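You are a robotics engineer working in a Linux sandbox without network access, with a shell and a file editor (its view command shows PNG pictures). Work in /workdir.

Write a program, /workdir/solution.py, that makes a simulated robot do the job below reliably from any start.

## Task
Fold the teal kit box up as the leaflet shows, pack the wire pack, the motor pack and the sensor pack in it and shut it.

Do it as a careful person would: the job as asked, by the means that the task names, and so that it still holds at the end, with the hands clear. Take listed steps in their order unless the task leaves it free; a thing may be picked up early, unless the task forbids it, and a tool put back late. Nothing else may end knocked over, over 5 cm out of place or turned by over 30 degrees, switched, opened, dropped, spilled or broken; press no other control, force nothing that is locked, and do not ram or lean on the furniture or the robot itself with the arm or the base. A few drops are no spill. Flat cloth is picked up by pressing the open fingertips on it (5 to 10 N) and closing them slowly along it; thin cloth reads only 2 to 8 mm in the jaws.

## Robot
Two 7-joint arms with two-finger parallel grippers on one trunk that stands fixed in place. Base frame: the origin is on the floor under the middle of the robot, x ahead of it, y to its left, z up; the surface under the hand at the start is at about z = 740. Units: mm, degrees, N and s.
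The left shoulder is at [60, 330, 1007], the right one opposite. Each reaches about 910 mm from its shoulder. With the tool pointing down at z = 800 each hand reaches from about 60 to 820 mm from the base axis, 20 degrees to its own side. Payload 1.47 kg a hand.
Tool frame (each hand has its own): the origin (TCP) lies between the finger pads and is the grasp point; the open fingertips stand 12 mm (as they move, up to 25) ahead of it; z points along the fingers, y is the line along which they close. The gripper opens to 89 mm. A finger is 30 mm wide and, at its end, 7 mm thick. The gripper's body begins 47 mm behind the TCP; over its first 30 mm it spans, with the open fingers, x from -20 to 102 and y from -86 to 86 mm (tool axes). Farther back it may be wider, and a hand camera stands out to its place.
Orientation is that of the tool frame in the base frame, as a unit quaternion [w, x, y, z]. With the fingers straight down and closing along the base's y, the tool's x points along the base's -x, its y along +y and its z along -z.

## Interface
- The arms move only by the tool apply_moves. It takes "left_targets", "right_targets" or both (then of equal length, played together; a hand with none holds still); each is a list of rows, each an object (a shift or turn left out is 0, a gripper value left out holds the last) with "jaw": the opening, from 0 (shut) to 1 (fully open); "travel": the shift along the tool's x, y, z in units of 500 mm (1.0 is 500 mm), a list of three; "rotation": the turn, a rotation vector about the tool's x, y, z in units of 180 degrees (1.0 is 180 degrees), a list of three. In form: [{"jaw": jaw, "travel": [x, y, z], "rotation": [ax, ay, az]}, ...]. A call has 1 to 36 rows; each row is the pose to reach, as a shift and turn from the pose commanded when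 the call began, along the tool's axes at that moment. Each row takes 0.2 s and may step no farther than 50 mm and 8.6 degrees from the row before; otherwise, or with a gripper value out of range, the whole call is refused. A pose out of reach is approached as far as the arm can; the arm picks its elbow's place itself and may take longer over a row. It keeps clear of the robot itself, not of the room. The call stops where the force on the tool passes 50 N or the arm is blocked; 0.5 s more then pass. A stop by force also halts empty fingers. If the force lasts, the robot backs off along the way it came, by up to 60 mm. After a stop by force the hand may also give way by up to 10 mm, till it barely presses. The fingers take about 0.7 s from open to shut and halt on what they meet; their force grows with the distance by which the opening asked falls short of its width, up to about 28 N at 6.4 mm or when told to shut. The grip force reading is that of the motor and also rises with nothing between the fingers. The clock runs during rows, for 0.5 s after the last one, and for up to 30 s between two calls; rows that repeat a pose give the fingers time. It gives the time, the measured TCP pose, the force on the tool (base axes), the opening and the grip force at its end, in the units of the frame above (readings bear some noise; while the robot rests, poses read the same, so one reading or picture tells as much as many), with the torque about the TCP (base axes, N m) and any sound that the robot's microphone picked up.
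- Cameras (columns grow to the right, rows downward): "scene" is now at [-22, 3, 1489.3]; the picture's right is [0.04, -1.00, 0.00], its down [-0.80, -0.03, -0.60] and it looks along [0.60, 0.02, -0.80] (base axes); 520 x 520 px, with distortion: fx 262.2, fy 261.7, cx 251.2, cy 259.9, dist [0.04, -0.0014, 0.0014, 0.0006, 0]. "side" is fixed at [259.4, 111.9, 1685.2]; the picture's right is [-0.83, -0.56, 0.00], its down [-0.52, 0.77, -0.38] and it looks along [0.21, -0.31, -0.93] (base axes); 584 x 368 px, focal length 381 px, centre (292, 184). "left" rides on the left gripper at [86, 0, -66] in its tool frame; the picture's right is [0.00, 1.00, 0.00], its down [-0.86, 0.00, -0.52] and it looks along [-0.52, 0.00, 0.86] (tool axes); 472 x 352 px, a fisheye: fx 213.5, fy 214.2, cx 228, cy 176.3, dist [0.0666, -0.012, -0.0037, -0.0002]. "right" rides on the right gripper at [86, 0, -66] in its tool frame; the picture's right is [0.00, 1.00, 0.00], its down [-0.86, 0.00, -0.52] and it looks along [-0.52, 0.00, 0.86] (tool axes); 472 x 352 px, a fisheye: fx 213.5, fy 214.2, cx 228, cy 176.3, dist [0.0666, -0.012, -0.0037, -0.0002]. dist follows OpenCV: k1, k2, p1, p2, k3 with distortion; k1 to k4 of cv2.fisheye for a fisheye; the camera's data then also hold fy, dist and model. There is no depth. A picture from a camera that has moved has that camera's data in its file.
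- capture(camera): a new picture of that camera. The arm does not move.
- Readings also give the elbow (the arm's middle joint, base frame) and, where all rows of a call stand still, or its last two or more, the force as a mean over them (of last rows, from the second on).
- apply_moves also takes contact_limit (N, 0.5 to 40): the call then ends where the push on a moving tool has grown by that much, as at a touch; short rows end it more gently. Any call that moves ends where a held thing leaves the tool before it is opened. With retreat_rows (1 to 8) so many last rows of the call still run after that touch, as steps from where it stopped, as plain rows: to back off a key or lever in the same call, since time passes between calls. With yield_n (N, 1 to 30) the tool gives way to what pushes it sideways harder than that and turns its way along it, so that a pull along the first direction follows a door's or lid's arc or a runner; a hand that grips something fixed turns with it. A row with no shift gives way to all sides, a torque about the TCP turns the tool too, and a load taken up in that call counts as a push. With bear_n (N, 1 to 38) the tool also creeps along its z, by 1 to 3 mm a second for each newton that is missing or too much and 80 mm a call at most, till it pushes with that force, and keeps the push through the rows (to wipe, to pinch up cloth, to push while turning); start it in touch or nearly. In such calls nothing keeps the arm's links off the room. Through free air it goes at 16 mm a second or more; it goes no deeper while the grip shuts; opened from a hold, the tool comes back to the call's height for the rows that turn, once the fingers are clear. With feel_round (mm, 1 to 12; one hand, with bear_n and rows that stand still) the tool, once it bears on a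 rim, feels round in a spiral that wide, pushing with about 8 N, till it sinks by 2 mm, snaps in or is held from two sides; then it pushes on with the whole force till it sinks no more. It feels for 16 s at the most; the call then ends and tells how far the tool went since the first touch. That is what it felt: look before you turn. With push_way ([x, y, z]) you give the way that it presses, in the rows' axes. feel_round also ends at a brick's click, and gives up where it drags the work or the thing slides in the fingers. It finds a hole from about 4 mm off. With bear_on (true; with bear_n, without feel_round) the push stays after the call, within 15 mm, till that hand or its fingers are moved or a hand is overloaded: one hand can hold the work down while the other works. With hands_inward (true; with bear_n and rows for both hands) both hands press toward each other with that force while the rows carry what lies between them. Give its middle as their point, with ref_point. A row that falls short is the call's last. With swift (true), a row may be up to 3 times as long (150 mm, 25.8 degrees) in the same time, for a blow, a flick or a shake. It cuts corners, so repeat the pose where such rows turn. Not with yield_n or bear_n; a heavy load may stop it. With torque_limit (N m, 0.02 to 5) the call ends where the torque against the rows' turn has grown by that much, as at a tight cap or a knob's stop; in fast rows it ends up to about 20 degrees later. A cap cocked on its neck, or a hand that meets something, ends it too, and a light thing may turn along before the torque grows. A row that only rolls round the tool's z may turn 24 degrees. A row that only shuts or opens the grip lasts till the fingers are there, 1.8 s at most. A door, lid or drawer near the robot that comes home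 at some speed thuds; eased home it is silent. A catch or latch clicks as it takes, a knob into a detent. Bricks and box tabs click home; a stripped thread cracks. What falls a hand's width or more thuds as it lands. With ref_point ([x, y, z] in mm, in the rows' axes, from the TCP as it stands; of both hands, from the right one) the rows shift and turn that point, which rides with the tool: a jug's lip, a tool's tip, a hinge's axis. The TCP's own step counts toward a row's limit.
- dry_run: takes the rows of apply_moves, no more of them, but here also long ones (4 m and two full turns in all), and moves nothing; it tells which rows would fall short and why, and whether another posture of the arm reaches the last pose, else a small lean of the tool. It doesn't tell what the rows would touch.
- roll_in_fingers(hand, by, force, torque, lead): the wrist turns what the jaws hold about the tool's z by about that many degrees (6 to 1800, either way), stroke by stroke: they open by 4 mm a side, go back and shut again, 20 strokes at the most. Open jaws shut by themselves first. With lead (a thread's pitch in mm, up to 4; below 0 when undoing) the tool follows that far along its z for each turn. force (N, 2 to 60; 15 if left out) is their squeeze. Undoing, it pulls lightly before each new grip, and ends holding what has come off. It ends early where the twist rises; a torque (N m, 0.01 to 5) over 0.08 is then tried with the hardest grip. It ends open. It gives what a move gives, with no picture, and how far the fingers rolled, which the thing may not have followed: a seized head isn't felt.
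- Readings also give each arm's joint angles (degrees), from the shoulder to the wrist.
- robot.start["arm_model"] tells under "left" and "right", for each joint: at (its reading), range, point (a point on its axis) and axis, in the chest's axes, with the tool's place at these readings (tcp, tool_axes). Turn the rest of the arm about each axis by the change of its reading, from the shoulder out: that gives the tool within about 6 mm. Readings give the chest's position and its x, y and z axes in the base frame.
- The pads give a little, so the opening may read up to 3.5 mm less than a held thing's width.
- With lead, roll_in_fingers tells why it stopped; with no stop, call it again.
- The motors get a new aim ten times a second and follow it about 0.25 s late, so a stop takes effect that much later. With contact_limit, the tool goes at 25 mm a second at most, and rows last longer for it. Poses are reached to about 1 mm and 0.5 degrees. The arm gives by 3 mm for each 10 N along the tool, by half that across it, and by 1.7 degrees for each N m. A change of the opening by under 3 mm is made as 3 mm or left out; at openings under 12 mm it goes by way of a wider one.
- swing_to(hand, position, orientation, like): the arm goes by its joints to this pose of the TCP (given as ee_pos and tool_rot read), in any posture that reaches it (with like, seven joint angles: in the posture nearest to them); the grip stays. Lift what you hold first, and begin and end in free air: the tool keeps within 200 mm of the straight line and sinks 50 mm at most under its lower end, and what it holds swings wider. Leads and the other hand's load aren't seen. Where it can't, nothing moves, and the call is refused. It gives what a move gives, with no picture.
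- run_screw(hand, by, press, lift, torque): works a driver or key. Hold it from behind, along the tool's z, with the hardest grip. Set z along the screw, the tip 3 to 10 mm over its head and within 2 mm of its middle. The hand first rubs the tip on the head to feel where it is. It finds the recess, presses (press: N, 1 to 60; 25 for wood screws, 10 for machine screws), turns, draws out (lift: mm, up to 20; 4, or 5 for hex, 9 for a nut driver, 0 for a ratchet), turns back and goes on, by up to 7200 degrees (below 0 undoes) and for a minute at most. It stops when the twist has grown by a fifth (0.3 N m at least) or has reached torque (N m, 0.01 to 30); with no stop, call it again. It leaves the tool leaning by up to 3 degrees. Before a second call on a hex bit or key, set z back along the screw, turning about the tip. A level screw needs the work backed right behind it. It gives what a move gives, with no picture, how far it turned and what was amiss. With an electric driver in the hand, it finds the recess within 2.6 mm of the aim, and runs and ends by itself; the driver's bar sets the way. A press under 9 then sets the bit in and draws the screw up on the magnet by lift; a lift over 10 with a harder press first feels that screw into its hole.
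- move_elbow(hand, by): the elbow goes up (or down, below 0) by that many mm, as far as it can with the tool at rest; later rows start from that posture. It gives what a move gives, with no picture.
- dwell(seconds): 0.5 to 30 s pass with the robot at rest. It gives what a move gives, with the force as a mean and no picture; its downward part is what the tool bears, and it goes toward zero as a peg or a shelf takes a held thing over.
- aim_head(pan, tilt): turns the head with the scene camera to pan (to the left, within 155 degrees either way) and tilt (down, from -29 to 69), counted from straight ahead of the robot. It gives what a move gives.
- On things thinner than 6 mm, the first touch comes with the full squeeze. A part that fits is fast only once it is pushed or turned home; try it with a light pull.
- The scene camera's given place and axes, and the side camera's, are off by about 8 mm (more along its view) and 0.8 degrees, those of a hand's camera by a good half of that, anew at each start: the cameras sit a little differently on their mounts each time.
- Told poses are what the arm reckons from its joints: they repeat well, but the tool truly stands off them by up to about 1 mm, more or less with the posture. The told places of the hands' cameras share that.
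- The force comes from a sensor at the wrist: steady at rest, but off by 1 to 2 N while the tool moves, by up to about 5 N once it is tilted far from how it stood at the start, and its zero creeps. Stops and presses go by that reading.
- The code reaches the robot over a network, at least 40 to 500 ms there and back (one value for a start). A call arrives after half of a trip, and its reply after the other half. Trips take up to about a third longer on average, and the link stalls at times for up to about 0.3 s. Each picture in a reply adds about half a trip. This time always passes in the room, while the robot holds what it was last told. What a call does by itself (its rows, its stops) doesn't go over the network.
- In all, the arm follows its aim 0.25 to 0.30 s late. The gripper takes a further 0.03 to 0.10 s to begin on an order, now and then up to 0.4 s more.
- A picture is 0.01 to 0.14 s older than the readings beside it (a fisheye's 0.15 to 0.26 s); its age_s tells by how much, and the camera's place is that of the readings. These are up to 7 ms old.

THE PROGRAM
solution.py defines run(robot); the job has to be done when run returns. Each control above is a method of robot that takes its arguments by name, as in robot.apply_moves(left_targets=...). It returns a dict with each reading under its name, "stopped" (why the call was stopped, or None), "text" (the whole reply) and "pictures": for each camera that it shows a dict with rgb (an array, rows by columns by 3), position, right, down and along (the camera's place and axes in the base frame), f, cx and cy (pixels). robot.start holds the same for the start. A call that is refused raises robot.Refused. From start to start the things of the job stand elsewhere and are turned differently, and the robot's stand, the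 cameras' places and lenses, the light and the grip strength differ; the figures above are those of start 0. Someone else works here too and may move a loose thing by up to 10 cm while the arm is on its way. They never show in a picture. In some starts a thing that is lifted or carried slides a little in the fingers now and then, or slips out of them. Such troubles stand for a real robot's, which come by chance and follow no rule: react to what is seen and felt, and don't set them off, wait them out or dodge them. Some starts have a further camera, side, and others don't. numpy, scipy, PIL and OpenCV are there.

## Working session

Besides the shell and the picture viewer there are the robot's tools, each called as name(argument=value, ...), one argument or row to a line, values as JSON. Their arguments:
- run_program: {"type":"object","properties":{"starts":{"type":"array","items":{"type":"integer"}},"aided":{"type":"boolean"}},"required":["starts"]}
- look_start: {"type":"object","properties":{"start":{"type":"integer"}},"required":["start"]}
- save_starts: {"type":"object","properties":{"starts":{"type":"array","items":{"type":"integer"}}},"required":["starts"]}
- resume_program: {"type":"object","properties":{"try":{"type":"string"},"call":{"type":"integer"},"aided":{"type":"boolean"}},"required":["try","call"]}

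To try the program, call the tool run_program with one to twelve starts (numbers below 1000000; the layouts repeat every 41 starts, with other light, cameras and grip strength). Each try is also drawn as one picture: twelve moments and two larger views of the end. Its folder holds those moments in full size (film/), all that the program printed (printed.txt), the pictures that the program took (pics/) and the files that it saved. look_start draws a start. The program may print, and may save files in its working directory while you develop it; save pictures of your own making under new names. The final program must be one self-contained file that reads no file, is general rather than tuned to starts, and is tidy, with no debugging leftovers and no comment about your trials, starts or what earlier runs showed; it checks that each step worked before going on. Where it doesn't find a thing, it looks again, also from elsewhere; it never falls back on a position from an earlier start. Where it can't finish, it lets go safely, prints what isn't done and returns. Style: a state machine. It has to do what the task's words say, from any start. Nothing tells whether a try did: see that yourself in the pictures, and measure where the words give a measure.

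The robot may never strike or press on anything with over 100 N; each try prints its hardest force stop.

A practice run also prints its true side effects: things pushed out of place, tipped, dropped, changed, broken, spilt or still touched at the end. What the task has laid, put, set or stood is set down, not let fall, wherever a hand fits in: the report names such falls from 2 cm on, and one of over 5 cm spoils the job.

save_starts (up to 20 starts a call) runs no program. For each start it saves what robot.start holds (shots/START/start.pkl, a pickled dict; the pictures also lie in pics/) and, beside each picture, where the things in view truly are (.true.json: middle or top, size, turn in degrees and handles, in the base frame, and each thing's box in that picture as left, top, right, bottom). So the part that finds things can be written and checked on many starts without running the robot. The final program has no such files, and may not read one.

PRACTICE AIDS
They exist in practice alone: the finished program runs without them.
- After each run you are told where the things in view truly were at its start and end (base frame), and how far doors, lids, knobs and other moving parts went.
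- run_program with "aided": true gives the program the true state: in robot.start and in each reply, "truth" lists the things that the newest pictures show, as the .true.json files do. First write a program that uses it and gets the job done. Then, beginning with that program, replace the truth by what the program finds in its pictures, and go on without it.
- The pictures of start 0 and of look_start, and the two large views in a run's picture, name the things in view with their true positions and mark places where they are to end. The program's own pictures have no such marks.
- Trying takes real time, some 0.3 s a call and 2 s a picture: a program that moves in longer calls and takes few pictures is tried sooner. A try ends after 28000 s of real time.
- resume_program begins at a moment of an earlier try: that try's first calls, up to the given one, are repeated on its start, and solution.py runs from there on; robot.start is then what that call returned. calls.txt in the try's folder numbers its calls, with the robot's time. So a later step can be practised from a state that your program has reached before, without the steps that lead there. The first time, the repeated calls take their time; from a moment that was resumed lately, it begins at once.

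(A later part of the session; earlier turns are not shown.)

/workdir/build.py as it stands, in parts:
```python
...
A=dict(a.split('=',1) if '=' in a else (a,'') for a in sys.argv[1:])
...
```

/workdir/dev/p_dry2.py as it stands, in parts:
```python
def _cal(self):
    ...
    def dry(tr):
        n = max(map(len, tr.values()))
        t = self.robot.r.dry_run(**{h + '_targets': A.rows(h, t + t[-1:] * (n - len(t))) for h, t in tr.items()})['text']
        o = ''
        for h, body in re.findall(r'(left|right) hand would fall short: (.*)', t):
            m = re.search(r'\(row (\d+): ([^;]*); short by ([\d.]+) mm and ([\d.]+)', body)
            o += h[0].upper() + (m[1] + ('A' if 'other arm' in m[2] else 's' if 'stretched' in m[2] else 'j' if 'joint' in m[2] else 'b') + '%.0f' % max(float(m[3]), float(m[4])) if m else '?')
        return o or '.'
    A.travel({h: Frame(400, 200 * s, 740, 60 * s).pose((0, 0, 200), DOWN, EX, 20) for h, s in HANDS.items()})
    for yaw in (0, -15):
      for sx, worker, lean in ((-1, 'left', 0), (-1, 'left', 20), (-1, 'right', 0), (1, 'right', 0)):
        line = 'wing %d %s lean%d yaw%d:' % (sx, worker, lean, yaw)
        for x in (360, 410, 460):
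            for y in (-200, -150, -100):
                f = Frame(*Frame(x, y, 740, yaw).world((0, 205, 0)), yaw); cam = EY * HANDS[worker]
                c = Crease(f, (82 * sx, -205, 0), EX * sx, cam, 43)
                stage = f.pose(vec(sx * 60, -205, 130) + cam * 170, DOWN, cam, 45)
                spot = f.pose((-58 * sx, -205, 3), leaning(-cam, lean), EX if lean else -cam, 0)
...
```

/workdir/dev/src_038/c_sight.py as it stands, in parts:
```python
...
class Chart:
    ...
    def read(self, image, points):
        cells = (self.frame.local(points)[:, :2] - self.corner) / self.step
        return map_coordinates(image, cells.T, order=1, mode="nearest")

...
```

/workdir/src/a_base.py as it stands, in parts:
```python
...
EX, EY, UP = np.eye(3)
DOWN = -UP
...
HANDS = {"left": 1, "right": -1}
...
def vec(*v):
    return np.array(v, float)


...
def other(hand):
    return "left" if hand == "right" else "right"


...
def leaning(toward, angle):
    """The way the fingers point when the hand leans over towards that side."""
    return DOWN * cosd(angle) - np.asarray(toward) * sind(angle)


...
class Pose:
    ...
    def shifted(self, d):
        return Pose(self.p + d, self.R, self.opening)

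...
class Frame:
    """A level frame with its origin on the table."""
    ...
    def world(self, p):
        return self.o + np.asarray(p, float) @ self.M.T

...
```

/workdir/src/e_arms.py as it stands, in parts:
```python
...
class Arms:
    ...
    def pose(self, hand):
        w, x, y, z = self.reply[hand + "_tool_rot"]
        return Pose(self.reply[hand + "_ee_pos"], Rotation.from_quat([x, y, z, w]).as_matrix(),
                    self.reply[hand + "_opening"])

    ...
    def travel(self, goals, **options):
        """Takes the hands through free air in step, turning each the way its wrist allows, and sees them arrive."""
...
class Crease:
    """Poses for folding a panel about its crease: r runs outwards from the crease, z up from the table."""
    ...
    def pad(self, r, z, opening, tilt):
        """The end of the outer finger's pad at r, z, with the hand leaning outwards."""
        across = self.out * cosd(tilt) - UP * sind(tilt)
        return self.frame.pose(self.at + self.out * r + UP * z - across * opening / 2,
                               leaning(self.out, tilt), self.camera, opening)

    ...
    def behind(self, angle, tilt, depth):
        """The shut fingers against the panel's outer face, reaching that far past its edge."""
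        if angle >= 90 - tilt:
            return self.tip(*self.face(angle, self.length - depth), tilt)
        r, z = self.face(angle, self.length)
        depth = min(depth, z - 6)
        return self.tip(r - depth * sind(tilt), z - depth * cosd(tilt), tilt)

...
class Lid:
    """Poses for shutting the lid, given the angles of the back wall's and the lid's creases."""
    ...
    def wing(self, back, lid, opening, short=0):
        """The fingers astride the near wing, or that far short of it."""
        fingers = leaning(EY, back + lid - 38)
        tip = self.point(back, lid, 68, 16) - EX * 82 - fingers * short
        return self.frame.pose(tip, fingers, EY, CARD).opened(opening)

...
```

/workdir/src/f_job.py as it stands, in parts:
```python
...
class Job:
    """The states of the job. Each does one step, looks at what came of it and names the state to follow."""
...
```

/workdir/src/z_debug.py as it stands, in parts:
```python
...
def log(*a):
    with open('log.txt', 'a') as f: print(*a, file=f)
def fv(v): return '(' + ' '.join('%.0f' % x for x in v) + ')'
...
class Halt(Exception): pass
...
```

```bash
cd /workdir && cat src/z_debug.py build.py L L2 T; cat src/t_sight.py
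```

```text
# ================================================================ debug only
import pickle, time, traceback
DBG = {'calls': 0, 'truth': {}, 'job': None, 'n': 0}
def log(*a):
    with open('log.txt', 'a') as f: print(*a, file=f)
def fv(v): return '(' + ' '.join('%.0f' % x for x in v) + ')'
def fv1(v): return '(' + ' '.join('%.1f' % x for x in v) + ')'
SH = {n: ''.join(w[0] for w in n.split()).upper() for n in PANELS}; SH.update({'flap': 'FLAP', 'lid': 'LID', 'far wing': 'FWG', 'near wing': 'NWG'})
def tname(n): return 'teal kit box ' + n.replace('near', 'right').replace('far', 'left').replace('wing', 'lid wing').replace('flap', 'lid flap')
def true_box():
    T = DBG['now']
    if 'teal kit box' not in T: return None
    b = T['teal kit box']; yaw = b['yaw'] - 180
    P = [(0, 0)]; Q = [b['centre'][:2]]
    for n, p in (('front wall', (0, 71.5)), ('back wall', (0, -71.5)), ('left side', (86.5, 0)), ('right side', (-86.5, 0))):
        t = T.get('teal kit box ' + n)
        if t: P.append(p); Q.append(t['pivot'][:2])
    P = np.array(P, float); Q = np.array(Q, float)
    if len(P) >= 3:
        a = P - P.mean(0); c = Q - Q.mean(0); y2 = np.degrees(np.arctan2((a[:, 0] * c[:, 1] - a[:, 1] * c[:, 0]).sum(), (a * c).sum()))
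        yaw = yaw + np.clip(wrap(y2 - yaw), -0.5, 0.5)
    o = Q.mean(0) - turn(UP, yaw)[:2, :2] @ P.mean(0)
    return Frame(o[0], o[1], 740, yaw)
def tang(n):
    t = DBG['truth'].get(tname(n)); return None if t is None else t['now']
def err(frame):
    B = true_box()
    return '' if B is None else 'err%s' % fv1([*B.local(frame.o)[:2], wrap(frame.yaw - B.yaw)])
class Spy:
    def __init__(self, robot):
        self.r, self.start, self.Refused = robot, robot.start, robot.Refused; self.eat(robot.start)
    def eat(self, d):
        if 'truth' in d:
            DBG['now'] = {t['name']: t for t in d['truth']}; DBG['truth'].update(DBG['now'])
        DBG.setdefault('now', {})
        if 'time' in d: DBG['t'] = d['time']
    def __getattr__(self, name):
        def call(**kw):
            try: d = getattr(self.r, name)(**kw)
            except self.Refused as e:
                log('   REFUSED', name, str(e)[:200]); raise
            DBG['calls'] += 1; self.eat(d)
            for l in d['text'].split('\n'):
                if any(w in l for w in ('heard', 'reach', 'stopped', 'slid')) and 'held thing' not in l and 'as much as' not in l: log('   ! #%d' % DBG['calls'], l[:190])
            if name == 'apply_moves' and DBG.get('trace'):
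                J = DBG['job']; s = ''
                B = true_box() or J.box.frame
                for h in HANDS:
                    if h + '_targets' in kw:
                        w, x, y, z = d[h + '_tool_rot']; q = Pose(d[h + '_ee_pos'], Rotation.from_quat([x, y, z, w]).as_matrix(), d[h + '_opening'])
                        s += ' %s%s F%s o%.0f' % (h[0].upper(), fv(B.local(q.tip)), fv(np.array(d[h + '_wrist_force']) @ B.M), q.opening)
                tb = DBG['now'].get('teal kit box')
                tl = '' if not tb else (' T%d' % tb['tilt'] if tb['tilt'] else '') + ' b' + fv([*J.box.frame.local(B.o)[:2], wrap(B.yaw - J.box.frame.yaw)])
                with open('trace.txt', 'a') as f: print('#%d %s%s |' % (DBG['calls'], DBG['state'], s) + tl, ' '.join('%s=%.0f' % (SH[n], DBG['now'][tname(n)]['now']) for n in PANELS if tname(n) in DBG['now'] and abs(DBG['now'][tname(n)]['now']) >= 1), file=f)
            return d
        return call
def wrapm(name, after):
    f = getattr(Job, name)
    def g(self, *a, **k):
        r = f(self, *a, **k); after(self, r, *a, **k); return r
    setattr(Job, name, g)
def a_view(J, v, name):
    DBG['unsure'] = list(J.unsure)
    DBG['n'] += 1; DBG['last'] = (DBG.get('last', []) + [v])[-2:]
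    pickle.dump(dict(name=name, picture=v.picture, hand=v.hand and (v.hand.p, v.hand.R, v.hand.opening), fixes={k: x.copy() for k, x in J.fixes.items()}, truth=dict(DBG['truth']), now=DBG['now'],
                     box=(*J.box.frame.o, J.box.frame.yaw), angles=J.box.angles, state=DBG['state']), open('v%04d.pkl' % DBG['calls'], 'wb'))
def a_look(J, views, **k):
    scanned, creases = DBG.pop('unsure', []), []
    log('  look #%d' % DBG['calls'], fv([*J.box.frame.o[:2], J.box.frame.yaw]), err(J.box.frame), 'ag%.2f' % agreement(views, J.box),
        ' '.join('%s=%.0f/%s' % (SH[n], J.box.angles[n], tang(n)) for n in [*scanned, *creases]))
def a_glance(J, r, hand, *a, **k): log('  glance #%d' % DBG['calls'], err(J.box.frame), 'ag%.2f' % agreement(DBG['last'][-1:], J.box))
def a_pick(J, r, name, *a):
    t = DBG['truth'].get(name); f = J.packs[name]
    log('  pick #%d' % DBG['calls'], name, r[0], fv(f.o[:2]), t and 'err' + fv1([*(f.o[:2] - t['centre'][:2]), (f.yaw - t['yaw'] + 90) % 180 - 90]), 'o%.1f' % J.arms.pose(r[0]).opening)
def a_slide(J, r, route): log('  slide', fv([*route[0].o[:2], route[0].yaw]), '->', fv([*route[-1].o[:2], route[-1].yaw]), err(route[-1]))
def a_cal(J, r): log('  cal z%.1f' % J.box.frame.o[2], err(J.box.frame), 'table', fv([*J.table.frame.o[:2], J.table.frame.yaw]), fv(J.table.leaflet), list(J.packs).__len__())
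for n_, f_ in (('view', a_view), ('look', a_look), ('glance', a_glance), ('pick', a_pick), ('slide', a_slide), ('calibrate', a_cal)): wrapm(n_, f_)
def F4(f): return (*map(float, f.o), float(f.yaw))
def dump(J):
    return dict(fixes={k: v.tolist() for k, v in J.fixes.items()}, box=F4(J.box.frame), angles={k: float(v) for k, v in J.box.angles.items()},
                table=J.table and (F4(J.table.frame), tuple(map(float, J.table.leaflet))), packs={k: F4(f) for k, f in J.packs.items()},
                told={h: (q.p.tolist(), q.R.tolist(), float(q.opening)) for h, q in J.arms.told.items()},
                rest={k: v for k, v in J.__dict__.items() if isinstance(v, (list, int, float, str, dict)) and k not in ('fixes', 'packs')})
def restore(J, s):
    J.fixes.update({k: np.array(v) for k, v in s['fixes'].items()}); J.box = Box(Frame(*s['box']), s['angles'])
    if s['table']:
        J.table = Table.__new__(Table); J.table.frame = Frame(*s['table'][0]); J.table.leaflet = s['table'][1]; J.table.chart = Chart(J.table.frame, (-260, 560), (-1000, 260), 4.0)
    J.packs = {k: Frame(*f) for k, f in s['packs'].items()}; J.__dict__.update(s['rest'])
    J.arms.told = {h: Pose(p, np.array(R), o) for h, (p, R, o) in s['told'].items()}
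class Halt(Exception): pass
STATES_ = [n for n in 'survey calibrate fold_sides turn_ears roll_front lock_front pack fold_wings fold_flap raise_lid shut_lid check recover'.split() + EXTRA if hasattr(Job, n)]
def wraps(name):
    f = getattr(Job, name)
    def g(self, *a):
        if RESUME and not DBG.get('resumed'):
            DBG['resumed'] = 1; restore(self, RESUME['job']); DBG['calls'] = RESUME['calls']; return RESUME['state']
        if name in STOP: raise Halt()
        DBG['job'] = self; DBG['state'] = name
        with open('states.txt', 'a') as o: print(repr(dict(calls=DBG['calls'], state=name, job=dump(self))).replace('np.float64', ''), file=o)
        c = DBG['calls']; t = DBG['t']
        if name != DBG.get('prev'): log('%s #%d %.0fs' % (name, c, t))
        DBG['prev'] = name
        try: return f(self, *a)
        except Setback as e:
            log('  SETBACK #%d' % DBG['calls'], str(e)[:150]); raise
    setattr(Job, name, g)
for n_ in STATES_: wraps(n_)
real_run = run
def run(robot):
    DBG['trace'] = True
    t0 = time.process_time()
    try: real_run(Spy(robot))
    except Halt: pass
    except Exception:
        log(traceback.format_exc()[-900:])
    log('END %.0fs cpu %.0fs' % (DBG['t'], time.process_time() - t0), ' '.join('%s=%s' % (SH[n], tang(n)) for n in PANELS if tang(n)).replace('.0', ''))
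#!/usr/bin/env python3
"""build.py [final] [stop=a,b] [resume=runs/0NN_startS:call] [patch=file]"""
import sys,glob
A=dict(a.split('=',1) if '=' in a else (a,'') for a in sys.argv[1:])
parts=sorted(glob.glob('/workdir/src/[a-h]_*.py'))
s='\n\n\n'.join(open(p).read().strip('\n') for p in parts)+'\n'
if 'final' not in A:
    res=None
    if 'resume' in A:
        d,c=A['resume'].split(':')
        res=[x for x in map(eval,open('/workdir/'+d+'/states.txt')) if x['calls']==int(c)][-1]
        if 'state' in A: res['state']=A['state']
    if 'patch' in A: s+='\n'+open(A['patch']).read()
    s+='\nRESUME=%r\nSTOP=%r\nEXTRA=%r\n'%(res,A.get('stop','').split(','),[])+open('/workdir/src/z_debug.py').read()
open('/workdir/solution.py','w').write(s); compile(s,'s','exec'); print(len(s.split('\n')),'lines')
#!/bin/bash
n=${2:-$(ls /workdir/runs | tail -1 | cut -c1-3)}; for d in /workdir/runs/${n}_*; do echo "== $d" | sed 's,/workdir/runs/,,'; tail -${1:-100} $d/log.txt; done
#!/usr/bin/env python3
"""terse log: only what's amiss"""
import sys,glob,re,os
n=sys.argv[1] if len(sys.argv)>1 else sorted(os.listdir('/workdir/runs'))[-1][:3]
for d in sorted(glob.glob('/workdir/runs/%s_*'%n)):
    if len(sys.argv)>2 and d.split('start')[-1] not in sys.argv[2:]: continue
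    o='== '+d.split('/')[-1]+': '; last=''
    for l in open(d+'/log.txt'):
        l=l.rstrip()
        if re.match(r'[a-z_]+ #',l): o+=' '+l.split()[0][-7:]+l.split()[1]; continue
        e=re.search(r'err\(([^)]*)\)',l); e=[abs(float(x)) for x in e[1].split()] if e else [0,0,0]
        big=max(e[:2])>2.5 or e[2]>1.3
        ag=re.search(r'ag([\d.]+)',l); ag=float(ag[1]) if ag else 1
        if l.startswith('  look'):
            P=re.findall(r'([A-Z]+)=(-?\d+)/(\S+)',l)
            bad=['%s=%s/%s'%p for p in P if p[2]!='None' and abs(float(p[1])-float(p[2]))>(9 if p[0].endswith('E') else 4)]
            if big or ag<0.62 or bad: o+='\n  '+l[2:l.index('ag')+7]+' '.join(bad)+'\n'
            elif P: o+=' ['+' '.join('%s=%s'%(p[0],p[1]) for p in P if not p[0].endswith('E') or abs(int(p[1]))>12 and abs(int(p[1])-82)>7)+']'
        elif l.startswith('  glance'):
            if big or ag<0.5: o+='\n'+l+'\n'
        elif l.startswith('  pick'): o+=' pick:'+l.split()[2][0]+l.split()[4][0].upper()+(l[l.index('('):] if big else '')
        elif l.startswith('  slide'): o+=' slide'+l.split('->')[1].split('err')[0].rstrip()
        elif l.startswith('  cal'): o+=' '+l[6:l.index('table')]
        elif 'heard' in l: o+=' <'+l.split('heard: ')[-1][:40]+'>'
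        elif l.startswith('   !'):
            m=re.sub(r'out of reach, approached as far as the arm can: row \d+ \(|the commanded pose.*|\(the readings.*?\)|\.0| hand|the ','',l[5:])
            if re.sub(r'[\d]+','',m)!=last: o+='\n  !'+m[:110]+'\n'
            last=re.sub(r'[\d]+','',m)
        else: o+='\n'+l[:(400 if l.startswith('END') else 110)]+'\n'
    print(re.sub(r'\n+','\n',o).rstrip())
#!/bin/bash
# T run_start from to [regex of angles to keep]
awk -v a=$2 -v b=$3 '{n=substr($1,2)+0; if(n>=a&&n<=b) print}' /workdir/runs/$1/trace.txt | python3 -c "
import sys,re
for l in sys.stdin:
    h,t=l.rstrip().split('|'); w=h.split(); keep=re.findall(r'\b((?:${4:-XX})=\S+)',t); b=re.search(r'(T\d+ )?b\([^)]*\)',t)
    print((w[0]+' '+' '.join(w[2:])+' '+(b[0] if b and '$5' else '')+' '+' '.join(keep)).replace('-0 ','0 ').replace('-0)','0)'))"
import sys,pickle,json,time,glob
src=''.join(open('/workdir/src/'+f).read() for f in ('a_base.py','b_model.py','c_sight.py','d_room.py','e_arms.py'))
exec(src)
from PIL import Image
np.set_printoptions(precision=2,suppress=True,linewidth=200)
def truth(s):
    T={}
    for f in glob.glob('/workdir/shots/%d/pics/*.true.json'%s):
        d=json.load(open(f))
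        for t in (d if isinstance(d,list) else d.get('things',d)): T[t['name']]=t
    return T
def draw(view,box,k=2,reach=2):
    im=cv2.resize(np.asarray(view.picture['rgb']),None,fx=k,fy=k,interpolation=cv2.INTER_CUBIC)
    e=view.edges(box,reach); uv=view.camera.project(box.rim(view.camera.eye)[0])[0]
    for i in e.due: cv2.circle(im,tuple(np.round((uv[i]+0.5)*k-0.5).astype(int)),1,(255,255,0) if i in e.which else (255,0,0),-1)
    return im

def true_box(T):
    b=T['teal kit box']; yaw=b['yaw']-180
    P=[(0,0)];Q=[b['centre'][:2]]
    for n,p in (('front wall',(0,71.5)),('back wall',(0,-71.5)),('left side',(86.5,0)),('right side',(-86.5,0))):
        t=T.get('teal kit box '+n)
        if t: P.append(p); Q.append(t['pivot'][:2])
    P=np.array(P,float);Q=np.array(Q,float)
    if len(P)>=3:
        a=P-P.mean(0);c=Q-Q.mean(0); y2=np.degrees(np.arctan2((a[:,0]*c[:,1]-a[:,1]*c[:,0]).sum(),(a*c).sum()))
        yaw=yaw+np.clip(wrap(y2-yaw),-0.5,0.5)
    o=Q.mean(0)-turn(UP,yaw)[:2,:2]@P.mean(0)
    B=Box(Frame(o[0],o[1],740,yaw))
    for n in PANELS:
        m='teal kit box '+n.replace('near','right').replace('far','left').replace('wing','lid wing').replace('flap','lid flap')
        if m in T: B.angles[n]=float(T[m]['now'])
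    return B
def load(path,fx=None):
    p=pickle.load(open(path,'rb')); r=p.get('reply'); fx=fx if fx is not None else {c:np.zeros(6) for c in ('left','right','scene')}
    name,hand='scene',None
    if p.get('model')=='fisheye':
        R=np.array([p['right'],p['down'],p['along']]).T@np.array([[0,1,0],[-0.857,0,-0.515],[-0.515,0,0.857]])
        name=p.get('name','left'); hand=Pose(p['position']-R@vec(86,0,-66),R,p.get('opening',50))
    return View(name,p,fx,hand),{t['name']:t for t in p.get('truth') or []}
def sheet(ims,path,cols=3):
    h=max(i.shape[0] for i in ims); w=max(i.shape[1] for i in ims)
    ims=[np.pad(i,((0,h-i.shape[0]),(0,w-i.shape[1]),(0,0))) for i in ims]
    while len(ims)%cols: ims.append(ims[0]*0)
    Image.fromarray(np.vstack([np.hstack(ims[i:i+cols]) for i in range(0,len(ims),cols)])).save(path)
def lv(path):
    d=pickle.load(open(path,'rb')); v=View(d['name'],d['picture'],d['fixes'],d['hand'] and Pose(*d['hand']))
    return v,Box(Frame(*d['box']),d['angles']),d
```

run_program(
  starts=[22],
  aided=true,
)

```text
start 22: the program ran to its end; ended at 42 s after 240 calls; force stops 0; side effects: none; picture: runs/040_start22/film.png
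truly, at the start (base frame, mm): teal kit box middle [400.0, -81.0, 741.0], turned -177.0 degrees; wire pack middle [312.0, 132.0, 749.0], turned -173.0 degrees; teal kit box inside top [400.0, -83.0, 743.0], turned -177.0 degrees; motor pack middle [325.0, 207.0, 751.0], turned -143.0 degrees; sensor pack middle [463.0, 208.0, 749.0], turned 122.0 degrees; teal kit box back wall middle [405.0, -179.0, 741.0], turned to -0.0 degrees (shut 90.0, open 0.0); teal kit box left back ear middle [517.0, -173.0, 741.0], turned to 0.0 degrees (shut 90.0, open 0.0); teal kit box left side middle [512.0, -76.0, 741.0], turned to -0.0 degrees (shut 90.0, open 0.0); box leaflet middle [683.0, -178.0, 873.0], turned -90.0 degrees; teal kit box lid middle [409.0, -271.0, 741.0], turned to -0.0 degrees (shut 90.0, open 0.0); teal kit box front wall middle [395.0, 16.0, 741.0], turned to -0.0 degrees (shut 90.0, open 0.0); teal kit box left lid wing middle [511.0, -269.0, 741.0], turned to 0.0 degrees (shut 90.0, open 0.0); teal kit box right back ear middle [293.0, -184.0, 741.0], turned to 0.0 degrees (shut 90.0, open 0.0); teal kit box right side middle [288.0, -87.0, 741.0], turned to -0.0 degrees (shut 90.0, open 0.0); teal kit box left front ear middle [507.0, 21.0, 741.0], turned to -0.0 degrees (shut 90.0, open 0.0); teal kit box wall top middle [394.0, 45.0, 741.0], turned to -0.0 degrees (shut 90.0, open 0.0)
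truly, at the end (base frame, mm): teal kit box middle [400.0, -81.0, 741.0], turned -177.0 degrees; wire pack middle [312.0, 132.0, 749.0], turned -173.0 degrees; teal kit box inside top [400.0, -83.0, 743.0], turned -177.0 degrees; motor pack middle [325.0, 207.0, 751.0], turned -143.0 degrees; sensor pack middle [463.0, 208.0, 749.0], turned 122.0 degrees; teal kit box back wall middle [405.0, -179.0, 741.0], turned to -0.0 degrees (shut 90.0, open 0.0); teal kit box lid middle [409.0, -271.0, 741.0], turned to -0.0 degrees (shut 90.0, open 0.0); teal kit box right back ear middle [293.0, -184.0, 741.0], turned to 0.0 degrees (shut 90.0, open 0.0); teal kit box left back ear middle [517.0, -173.0, 741.0], turned to 0.0 degrees (shut 90.0, open 0.0); teal kit box right lid wing middle [309.0, -279.0, 741.0], turned to 0.0 degrees (shut 90.0, open 0.0); teal kit box inner wall middle [392.0, 73.0, 741.0], turned to -0.0 degrees (shut 90.0, open 0.0); teal kit box left lid wing middle [511.0, -269.0, 741.0], turned to 0.0 degrees (shut 90.0, open 0.0); teal kit box wall top middle [394.0, 45.0, 741.0], turned to -0.0 degrees (shut 90.0, open 0.0); teal kit box right side middle [288.0, -87.0, 741.0], turned to -0.0 degrees (shut 90.0, open 0.0); teal kit box lid flap middle [414.0, -358.0, 741.0], turned to 0.0 degrees (shut 90.0, open 0.0); teal kit box left side middle [512.0, -76.0, 741.0], turned to -0.0 degrees (shut 90.0, open 0.0)
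truly, parts that move: teal kit box back wall turns from 90 (shut) to 0 (open) degrees: -0 at the start, -0 to -0 on the way, -0 at the end; teal kit box left back ear turns from 90 (shut) to 0 (open) degrees: 0 at the start, 0 to 0 on the way, 0 at the end; teal kit box left side turns from 90 (shut) to 0 (open) degrees: -0 at the start, -0 to -0 on the way, -0 at the end; teal kit box lid turns from 90 (shut) to 0 (open) degrees: -0 at the start, -0 to -0 on the way, -0 at the end; teal kit box front wall turns from 90 (shut) to 0 (open) degrees: -0 at the start, -0 to -0 on the way, -0 at the end; teal kit box left lid wing turns from 90 (shut) to 0 (open) degrees: 0 at the start, 0 to 0 on the way, 0 at the end; teal kit box right back ear turns from 90 (shut) to 0 (open) degrees: 0 at the start, 0 to 0 on the way, 0 at the end; teal kit box right side turns from 90 (shut) to 0 (open) degrees: -0 at the start, -0 to -0 on the way, -0 at the end
```

```bash
cd /workdir && ./L
```

```text
== 040_start22
survey #0 0s
calibrate #6 12s
wing -1 left lean0 yaw0: L5A9 . . | L5A9 L5A3 . | L5A9 L5A6 . |
wing -1 left lean20 yaw0: . . . | . . . | . . . |
wing -1 right lean0 yaw0: R6j13 . . | . . . | . . . |
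wing 1 right lean0 yaw0: . . . | . . . | . . . |
wing -1 left lean0 yaw-15: . . . | . . . | . . . |
wing -1 left lean20 yaw-15: . . . | . . . | . . . |
wing -1 right lean0 yaw-15: . . . | . . . | . . . |
wing 1 right lean0 yaw-15: . . . | . . . | . . . |
lid yaw-15 x350: R2b38/. R1j54/. R1j53/. R1j40/R2b60 R4j54/.
lid yaw-15 x400: ./. R2b68/. R1j11/. R4j27/. R4A22/.
lid yaw-15 x450: ./. R4A7/. R4A7/. R4A9/. R4j53/.
lid yaw-15 x500: ./. R4A6/. R4A8/. R4A14/. R4A26/.
lid yaw0 x350: ./. R4A4/. R4A8/. R4A3/. R4A5/.
lid yaw0 x400: ./. R4A3/. R4A8/. R4A4/. R4A7/.
lid yaw0 x450: ./. ./. R4A7/. R4A6/. R4A8/.
lid yaw0 x500: ./. ./. R4A6/. R4A7/. R4A8/.
lid yaw20 x350: ./. ./. R4A6/. R4A7/. R4A3/.
lid yaw20 x400: ./. ./. R4A4/. R4A7/. R4A4/.
lid yaw20 x450: ./. ./. ./. R4A8/. R4A5/.
lid yaw20 x500: ./. ./. ./. R4A5/. R4A7/.
lid yaw40 x350: ./. ./. R4A5/L6b23 R4A7/L6b71 R4A5/L6j103
lid yaw40 x400: ./L8j6 ./. ./. R4A7/. R4A8/.
lid yaw40 x450: ./R2s26 ./R2s15 ./R2s8 ./R2s5 R4A7/R2s7
lid yaw40 x500: ./R2s56 ./R2s49 ./R2s45 ./R2s45 R4A4/R2s53
END 26s cpu 1s 
```

```bash
cd /workdir && python3 - <<'E'
s=open('dev/p_dry2.py').read()
a=s.index("    for yaw in (0, -15):")
s=s[:a]+'''    for yaw in (15, 35):
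      for sx, worker, lean in ((-1, 'left', 20), (-1, 'right', 20), (1, 'right', 0), (1, 'left', 0)):
        line = 'wing %d %s lean%d yaw%d:' % (sx, worker, lean, yaw)
        for x in (360, 430, 500):
            for y in (-200, -100, 0):
                f = Frame(*Frame(x, y, 740, yaw).world((0, 205, 0)), yaw); cam = EY * HANDS[worker]
                c = Crease(f, (82 * sx, -205, 0), EX * sx, cam, 43)
                stage = f.pose(vec(sx * 60, -205, 130) + cam * 170, DOWN, cam, 45)
                spot = f.pose((-58 * sx, -205, 3), leaning(-cam, lean), EX if lean else -cam, 0)
                line += ' ' + dry({other(worker): [spot.shifted(UP * 80), spot], worker: [stage, stage, c.pad(49, 100, 45, 6), c.pad(49, 0, 45, 6), c.pad(13, 42, 45, 6), c.behind(90, 18, 12), c.behind(152, 20, 7)]})
            line += ' |'
        log(line)
    A.travel({h: Frame(400, 200 * s, 740, 0).pose((0, 0, 200), DOWN, EX, 20) for h, s in HANDS.items()})
    for cam, lean, yy in ((-EY, 35, 0), (-EY, 45, 0), (EX, 30, 10), (EX, 25, 18)):
        line = 'hold %s %d %d:' % (fv(cam), lean, yy)
        for x, y, yaw in ((400, 20, 0), (450, 90, 0), (400, 160, 0), (400, 90, 20), (450, 20, -15), (500, 90, -15), (400, 90, 40)):
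            f = Frame(x, y, 740, yaw); L = Lid(f)
            up = f.pose((-40, -200, 200), DOWN, EX, 0)
            h = f.pose((50, yy, 28), leaning(EY, lean), cam, 0)
            line += ' ' + dry({'left': [h.shifted(UP * 80), h], 'right': [L.wing(0, 0, 24, 50).shifted(UP * 50), L.wing(0, 0, 24), L.wing(40, 0, 0), L.wing(65, 0, 0), L.wing(75, 0, 0), L.wing(38, 0, 24, 70), up]})
        log(line)
    raise Halt()
Job.calibrate = _cal
'''
open('dev/p_dry3.py','w').write(s)
E
./build.py patch=dev/p_dry3.py
```

```text
1630 lines
```

run_program(
  starts=[22],
  aided=true,
)

```text
start 22: the program ran to its end; ended at 29 s after 108 calls; force stops 0; side effects: none; picture: runs/041_start22/film.png
truly, at the start (base frame, mm): teal kit box middle [400.0, -81.0, 741.0], turned -177.0 degrees; wire pack middle [312.0, 132.0, 749.0], turned -173.0 degrees; teal kit box inside top [400.0, -83.0, 743.0], turned -177.0 degrees; motor pack middle [325.0, 207.0, 751.0], turned -143.0 degrees; sensor pack middle [463.0, 208.0, 749.0], turned 122.0 degrees; teal kit box back wall middle [405.0, -179.0, 741.0], turned to -0.0 degrees (shut 90.0, open 0.0); teal kit box left back ear middle [517.0, -173.0, 741.0], turned to 0.0 degrees (shut 90.0, open 0.0); teal kit box left side middle [512.0, -76.0, 741.0], turned to -0.0 degrees (shut 90.0, open 0.0); box leaflet middle [683.0, -178.0, 873.0], turned -90.0 degrees; teal kit box lid middle [409.0, -271.0, 741.0], turned to -0.0 degrees (shut 90.0, open 0.0); teal kit box front wall middle [395.0, 16.0, 741.0], turned to -0.0 degrees (shut 90.0, open 0.0); teal kit box left lid wing middle [511.0, -269.0, 741.0], turned to 0.0 degrees (shut 90.0, open 0.0); teal kit box right back ear middle [293.0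, -184.0, 741.0], turned to 0.0 degrees (shut 90.0, open 0.0); teal kit box right side middle [288.0, -87.0, 741.0], turned to -0.0 degrees (shut 90.0, open 0.0); teal kit box left front ear middle [507.0, 21.0, 741.0], turned to -0.0 degrees (shut 90.0, open 0.0); teal kit box wall top middle [394.0, 45.0, 741.0], turned to -0.0 degrees (shut 90.0, open 0.0)
truly, at the end (base frame, mm): teal kit box middle [400.0, -81.0, 741.0], turned -177.0 degrees; wire pack middle [312.0, 132.0, 749.0], turned -173.0 degrees; teal kit box inside top [400.0, -83.0, 743.0], turned -177.0 degrees; motor pack middle [325.0, 207.0, 751.0], turned -143.0 degrees; sensor pack middle [463.0, 208.0, 749.0], turned 122.0 degrees; teal kit box back wall middle [405.0, -179.0, 741.0], turned to -0.0 degrees (shut 90.0, open 0.0); teal kit box lid middle [409.0, -271.0, 741.0], turned to -0.0 degrees (shut 90.0, open 0.0); teal kit box right back ear middle [293.0, -184.0, 741.0], turned to 0.0 degrees (shut 90.0, open 0.0); teal kit box left back ear middle [517.0, -173.0, 741.0], turned to 0.0 degrees (shut 90.0, open 0.0); teal kit box right lid wing middle [309.0, -279.0, 741.0], turned to 0.0 degrees (shut 90.0, open 0.0); teal kit box inner wall middle [392.0, 73.0, 741.0], turned to -0.0 degrees (shut 90.0, open 0.0); teal kit box left lid wing middle [511.0, -269.0, 741.0], turned to 0.0 degrees (shut 90.0, open 0.0); teal kit box wall top middle [394.0, 45.0, 741.0], turned to -0.0 degrees (shut 90.0, open 0.0); teal kit box lid flap middle [414.0, -358.0, 741.0], turned to 0.0 degrees (shut 90.0, open 0.0); teal kit box right side middle [288.0, -87.0, 741.0], turned to -0.0 degrees (shut 90.0, open 0.0); teal kit box left side middle [512.0, -76.0, 741.0], turned to -0.0 degrees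 (shut 90.0, open 0.0)
truly, parts that move: teal kit box back wall turns from 90 (shut) to 0 (open) degrees: -0 at the start, -0 to -0 on the way, -0 at the end; teal kit box left back ear turns from 90 (shut) to 0 (open) degrees: 0 at the start, 0 to 0 on the way, 0 at the end; teal kit box left side turns from 90 (shut) to 0 (open) degrees: -0 at the start, -0 to -0 on the way, -0 at the end; teal kit box lid turns from 90 (shut) to 0 (open) degrees: -0 at the start, -0 to -0 on the way, -0 at the end; teal kit box front wall turns from 90 (shut) to 0 (open) degrees: -0 at the start, -0 to -0 on the way, -0 at the end; teal kit box left lid wing turns from 90 (shut) to 0 (open) degrees: 0 at the start, 0 to 0 on the way, 0 at the end; teal kit box right back ear turns from 90 (shut) to 0 (open) degrees: 0 at the start, 0 to 0 on the way, 0 at the end; teal kit box right side turns from 90 (shut) to 0 (open) degrees: -0 at the start, -0 to -0 on the way, -0 at the end
```

```bash
cd /workdir && ./L
```

```text
== 041_start22
survey #0 0s
calibrate #6 12s
wing -1 left lean20 yaw15: . . . | L3A22 . . | L3A27 . . |
wing -1 right lean20 yaw15: R6b12 . . | . . . | . . . |
wing 1 right lean0 yaw15: . . . | . . . | . . . |
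wing 1 left lean0 yaw15: . . . | . . . | L3s41 . . |
wing -1 left lean20 yaw35: L3A60 L3A15 . | L3A79 L3A31 . | L3A84 L3A37 . |
wing -1 right lean20 yaw35: R6b13 . . | . . . | . . . |
wing 1 right lean0 yaw35: . . . | . . . | . . R6s5 |
wing 1 left lean0 yaw35: . . . | . . . | . . . |
hold (-0 -1 -0) 35 0: . . R5A11 . . R5A11 .
hold (-0 -1 -0) 45 0: . . R5A11 . . R5A8 .
hold (1 0 0) 30 10: . . . . . R5A5 .
hold (1 0 0) 25 18: R5A4 R5A3 . R5A3 R5A4 R5A5 R5A3
END 26s cpu 0s 
```

```bash
cd /workdir && grep -n "raise_lid\|shut_lid\|check" runs/039_start22/log.txt | head; a=$(grep -m1 raise_lid runs/039_start22/trace.txt | cut -d' ' -f1 | tr -d '#'); ./T 039_start22 $a 9999 'BW|LID|FLAP|NWG|FWG' b; tail -3 runs/039_start22/log.txt; tail -3 runs/039_start1/log.txt; ls runs/039_start22/v*.pkl | tail -2; ls runs/039_start1/v*.pkl | tail -2
```

```text
54:raise_lid #410 797s
58:shut_lid #436 857s
59:check #455 904s
#411 L(-82 8 106) F(0 0 0) o29 R(-2 -592 255) F(1 1 0) o38 b(1 -1 0) NWG=89
#412 L(-89 1 100) F(1 0 0) o29 R(-1 -627 261) F(1 1 0) o40 b(1 -1 0) NWG=89
#414 L(-88 0 29) F(0 0 0) o29 b(-1 0 1) NWG=89
#415 L(-86 0 30) F(0 0 0) o3 b(-3 0 1) NWG=89
#416 L(-86 1 30) F(0 0 0) o3 b(0 -1 0) NWG=89
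#417 L(-86 1 30) F(0 0 0) o30 b(0 -1 0) NWG=89
#418 L(-86 0 110) F(0 0 0) o30 b(0 -1 0) NWG=89
#419 L(-7 80 175) F(1 0 0) o21 R(-4 -201 185) F(1 1 0) o23 b(0 -1 0) FLAP=64 NWG=89 FWG=91
#420 L(0 86 180) F(0 0 0) o21 R(-2 -164 178) F(1 1 0) o20 b(0 -1 0) FLAP=64 NWG=89 FWG=91
#423 L(71 58 115) F(0 0 0) o4 R(-63 -215 117) F(1 1 1) o23 b(0 0 0) FLAP=64 NWG=89
#424 L(86 46 104) F(0 0 1) o0 R(-80 -223 106) F(1 1 0) o23 b(0 0 0) FLAP=64 NWG=89
#425 L(87 47 70) F(0 0 1) o0 b(0 0 0) FLAP=64 NWG=89
#426 L(87 48 67) F(0 0 1) o0 b(0 0 0) FLAP=64 NWG=89
#427 L(85 48 63) F(2 -2 12) o0 b(0 0 0) FLAP=64 NWG=89
#428 L(85 48 63) F(3 -2 19) o0 b(0 0 0) FLAP=64 NWG=89
#429 L(85 48 63) F(0 1 21) o0 b(0 0 0) FLAP=64 NWG=89
#430 R(-82 -190 17) F(1 1 0) o23 b(0 -1 0) FLAP=64 NWG=89
#431 R(-82 -191 17) F(1 1 0) o3 b(0 -1 0) FLAP=64 NWG=90
#432 R(-81 -92 120) F(-4 -3 3) o3 T1 b(-1 1 -1) BW=68 LID=7 FLAP=64 NWG=89
#434 R(-82 -156 87) F(0 0 0) o3 b(1 0 0) BW=36 LID=2 FLAP=64 NWG=89
#435 R(-82 -156 87) F(1 1 0) o24 b(0 0 0) BW=30 LID=3 FLAP=64 NWG=89
#436 R(-81 -156 156) F(1 1 0) o24 b(0 0 0) LID=3 FLAP=64 NWG=89
#437 R(-38 -199 200) F(1 1 0) o0 b(0 0 -1) LID=3 FLAP=64 NWG=89 FWG=91
#438 R(2 -271 159) F(1 1 0) o0 b(0 0 -1) LID=3 FLAP=64 NWG=89 FWG=91
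#439 R(1 -213 67) F(1 1 0) o0 b(0 0 -1) LID=3 FLAP=64 NWG=89 FWG=91
#440 R(1 -28 101) F(1 0 2) o0 b(0 0 -1) BW=90 LID=43 FLAP=64 NWG=89 FWG=91
#441 R(0 -51 62) F(1 0 1) o80 b(0 0 -1) BW=90 LID=46 NWG=89 FWG=91
#442 L(86 47 75) F(0 0 0) o0 b(0 1 0) BW=90 LID=46 FLAP=64 NWG=89 FWG=91
#443 L(86 136 105) F(0 0 0) o0 b(0 1 0) BW=90 LID=46 FLAP=64 NWG=89 FWG=91
#444 R(1 -51 56) F(1 0 2) o77 b(-1 5 0) BW=90 LID=59 FLAP=64 NWG=89 FWG=91
#445 L(2 145 130) F(0 0 0) o0 b(-1 5 0) BW=90 LID=59 FLAP=64 NWG=89 FWG=91
#446 L(1 83 100) F(0 0 0) o0 b(-1 5 0) BW=90 LID=59 FLAP=64 NWG=89 FWG=91
#447 L(1 54 81) F(0 3 0) o0 b(-1 4 1) BW=86 LID=65 FLAP=112 FWG=91
#448 L(1 56 75) F(0 3 0) o0 R(1 -50 55) F(0 -1 4) o76 b(-1 4 1) BW=85 LID=68 FLAP=111 FWG=91
#449 L(1 59 68) F(0 2 -1) o0 R(0 -48 54) F(0 -1 5) o74 b(-1 4 1) BW=85 LID=72 FLAP=109 FWG=91
#450 L(1 62 59) F(0 2 0) o0 R(1 -47 52) F(1 -1 5) o74 b(0 4 0) BW=86 LID=76 FLAP=107 FWG=91
#451 L(1 149 110) F(0 0 0) o0 b(0 7 0) BW=86 LID=77 FLAP=93 NWG=89 FWG=91
#452 R(0 -48 41) F(1 2 4) o66 b(0 7 0) BW=88 LID=93 FLAP=86 NWG=89 FWG=90
#454 R(1 -52 45) F(1 1 0) o76 b(-1 6 0) BW=88 LID=94 FLAP=85 NWG=89 FWG=90
#455 R(-1 -103 144) F(1 1 0) o76 b(-1 6 1) BW=88 LID=94 FLAP=85 FWG=90
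#457 L(1 79 180) F(0 0 0) o20 R(1 -171 240) F(1 1 0) o20 b(-1 6 0) LID=94 FLAP=85 NWG=89 FWG=90
check #455 904s
  look #459 (418 99 1) err(0.0 0.7 0.6) ag0.80 BW=90/87.6 LID=87/94.5
END 919s cpu 23s FW=89.5 WT=81.3 IW=97.8 BW=87.6 LID=94.5 FLAP=85.3 NS=89.6 NWG=88.7 NBE=89.6 NFE=89.6 FS=89.6 FWG=90.3 FBE=89.6 FFE=89.6
check #563 1089s
  look #568 (445 29 39) err(-0.7 1.6 0.4) ag0.67 BW=92/6.7 LID=85/14.8
END 1105s cpu 27s FW=89.5 WT=83.4 IW=95.7 BW=6.7 LID=14.8 FLAP=56.3 NS=88.8 NWG=86.9 NBE=81.4 NFE=89.7 FS=88.8 FWG=93.2 FBE=80.3 FFE=89.9
runs/039_start22/v0458.pkl
runs/039_start22/v0459.pkl
runs/039_start1/v0567.pkl
runs/039_start1/v0568.pkl
```

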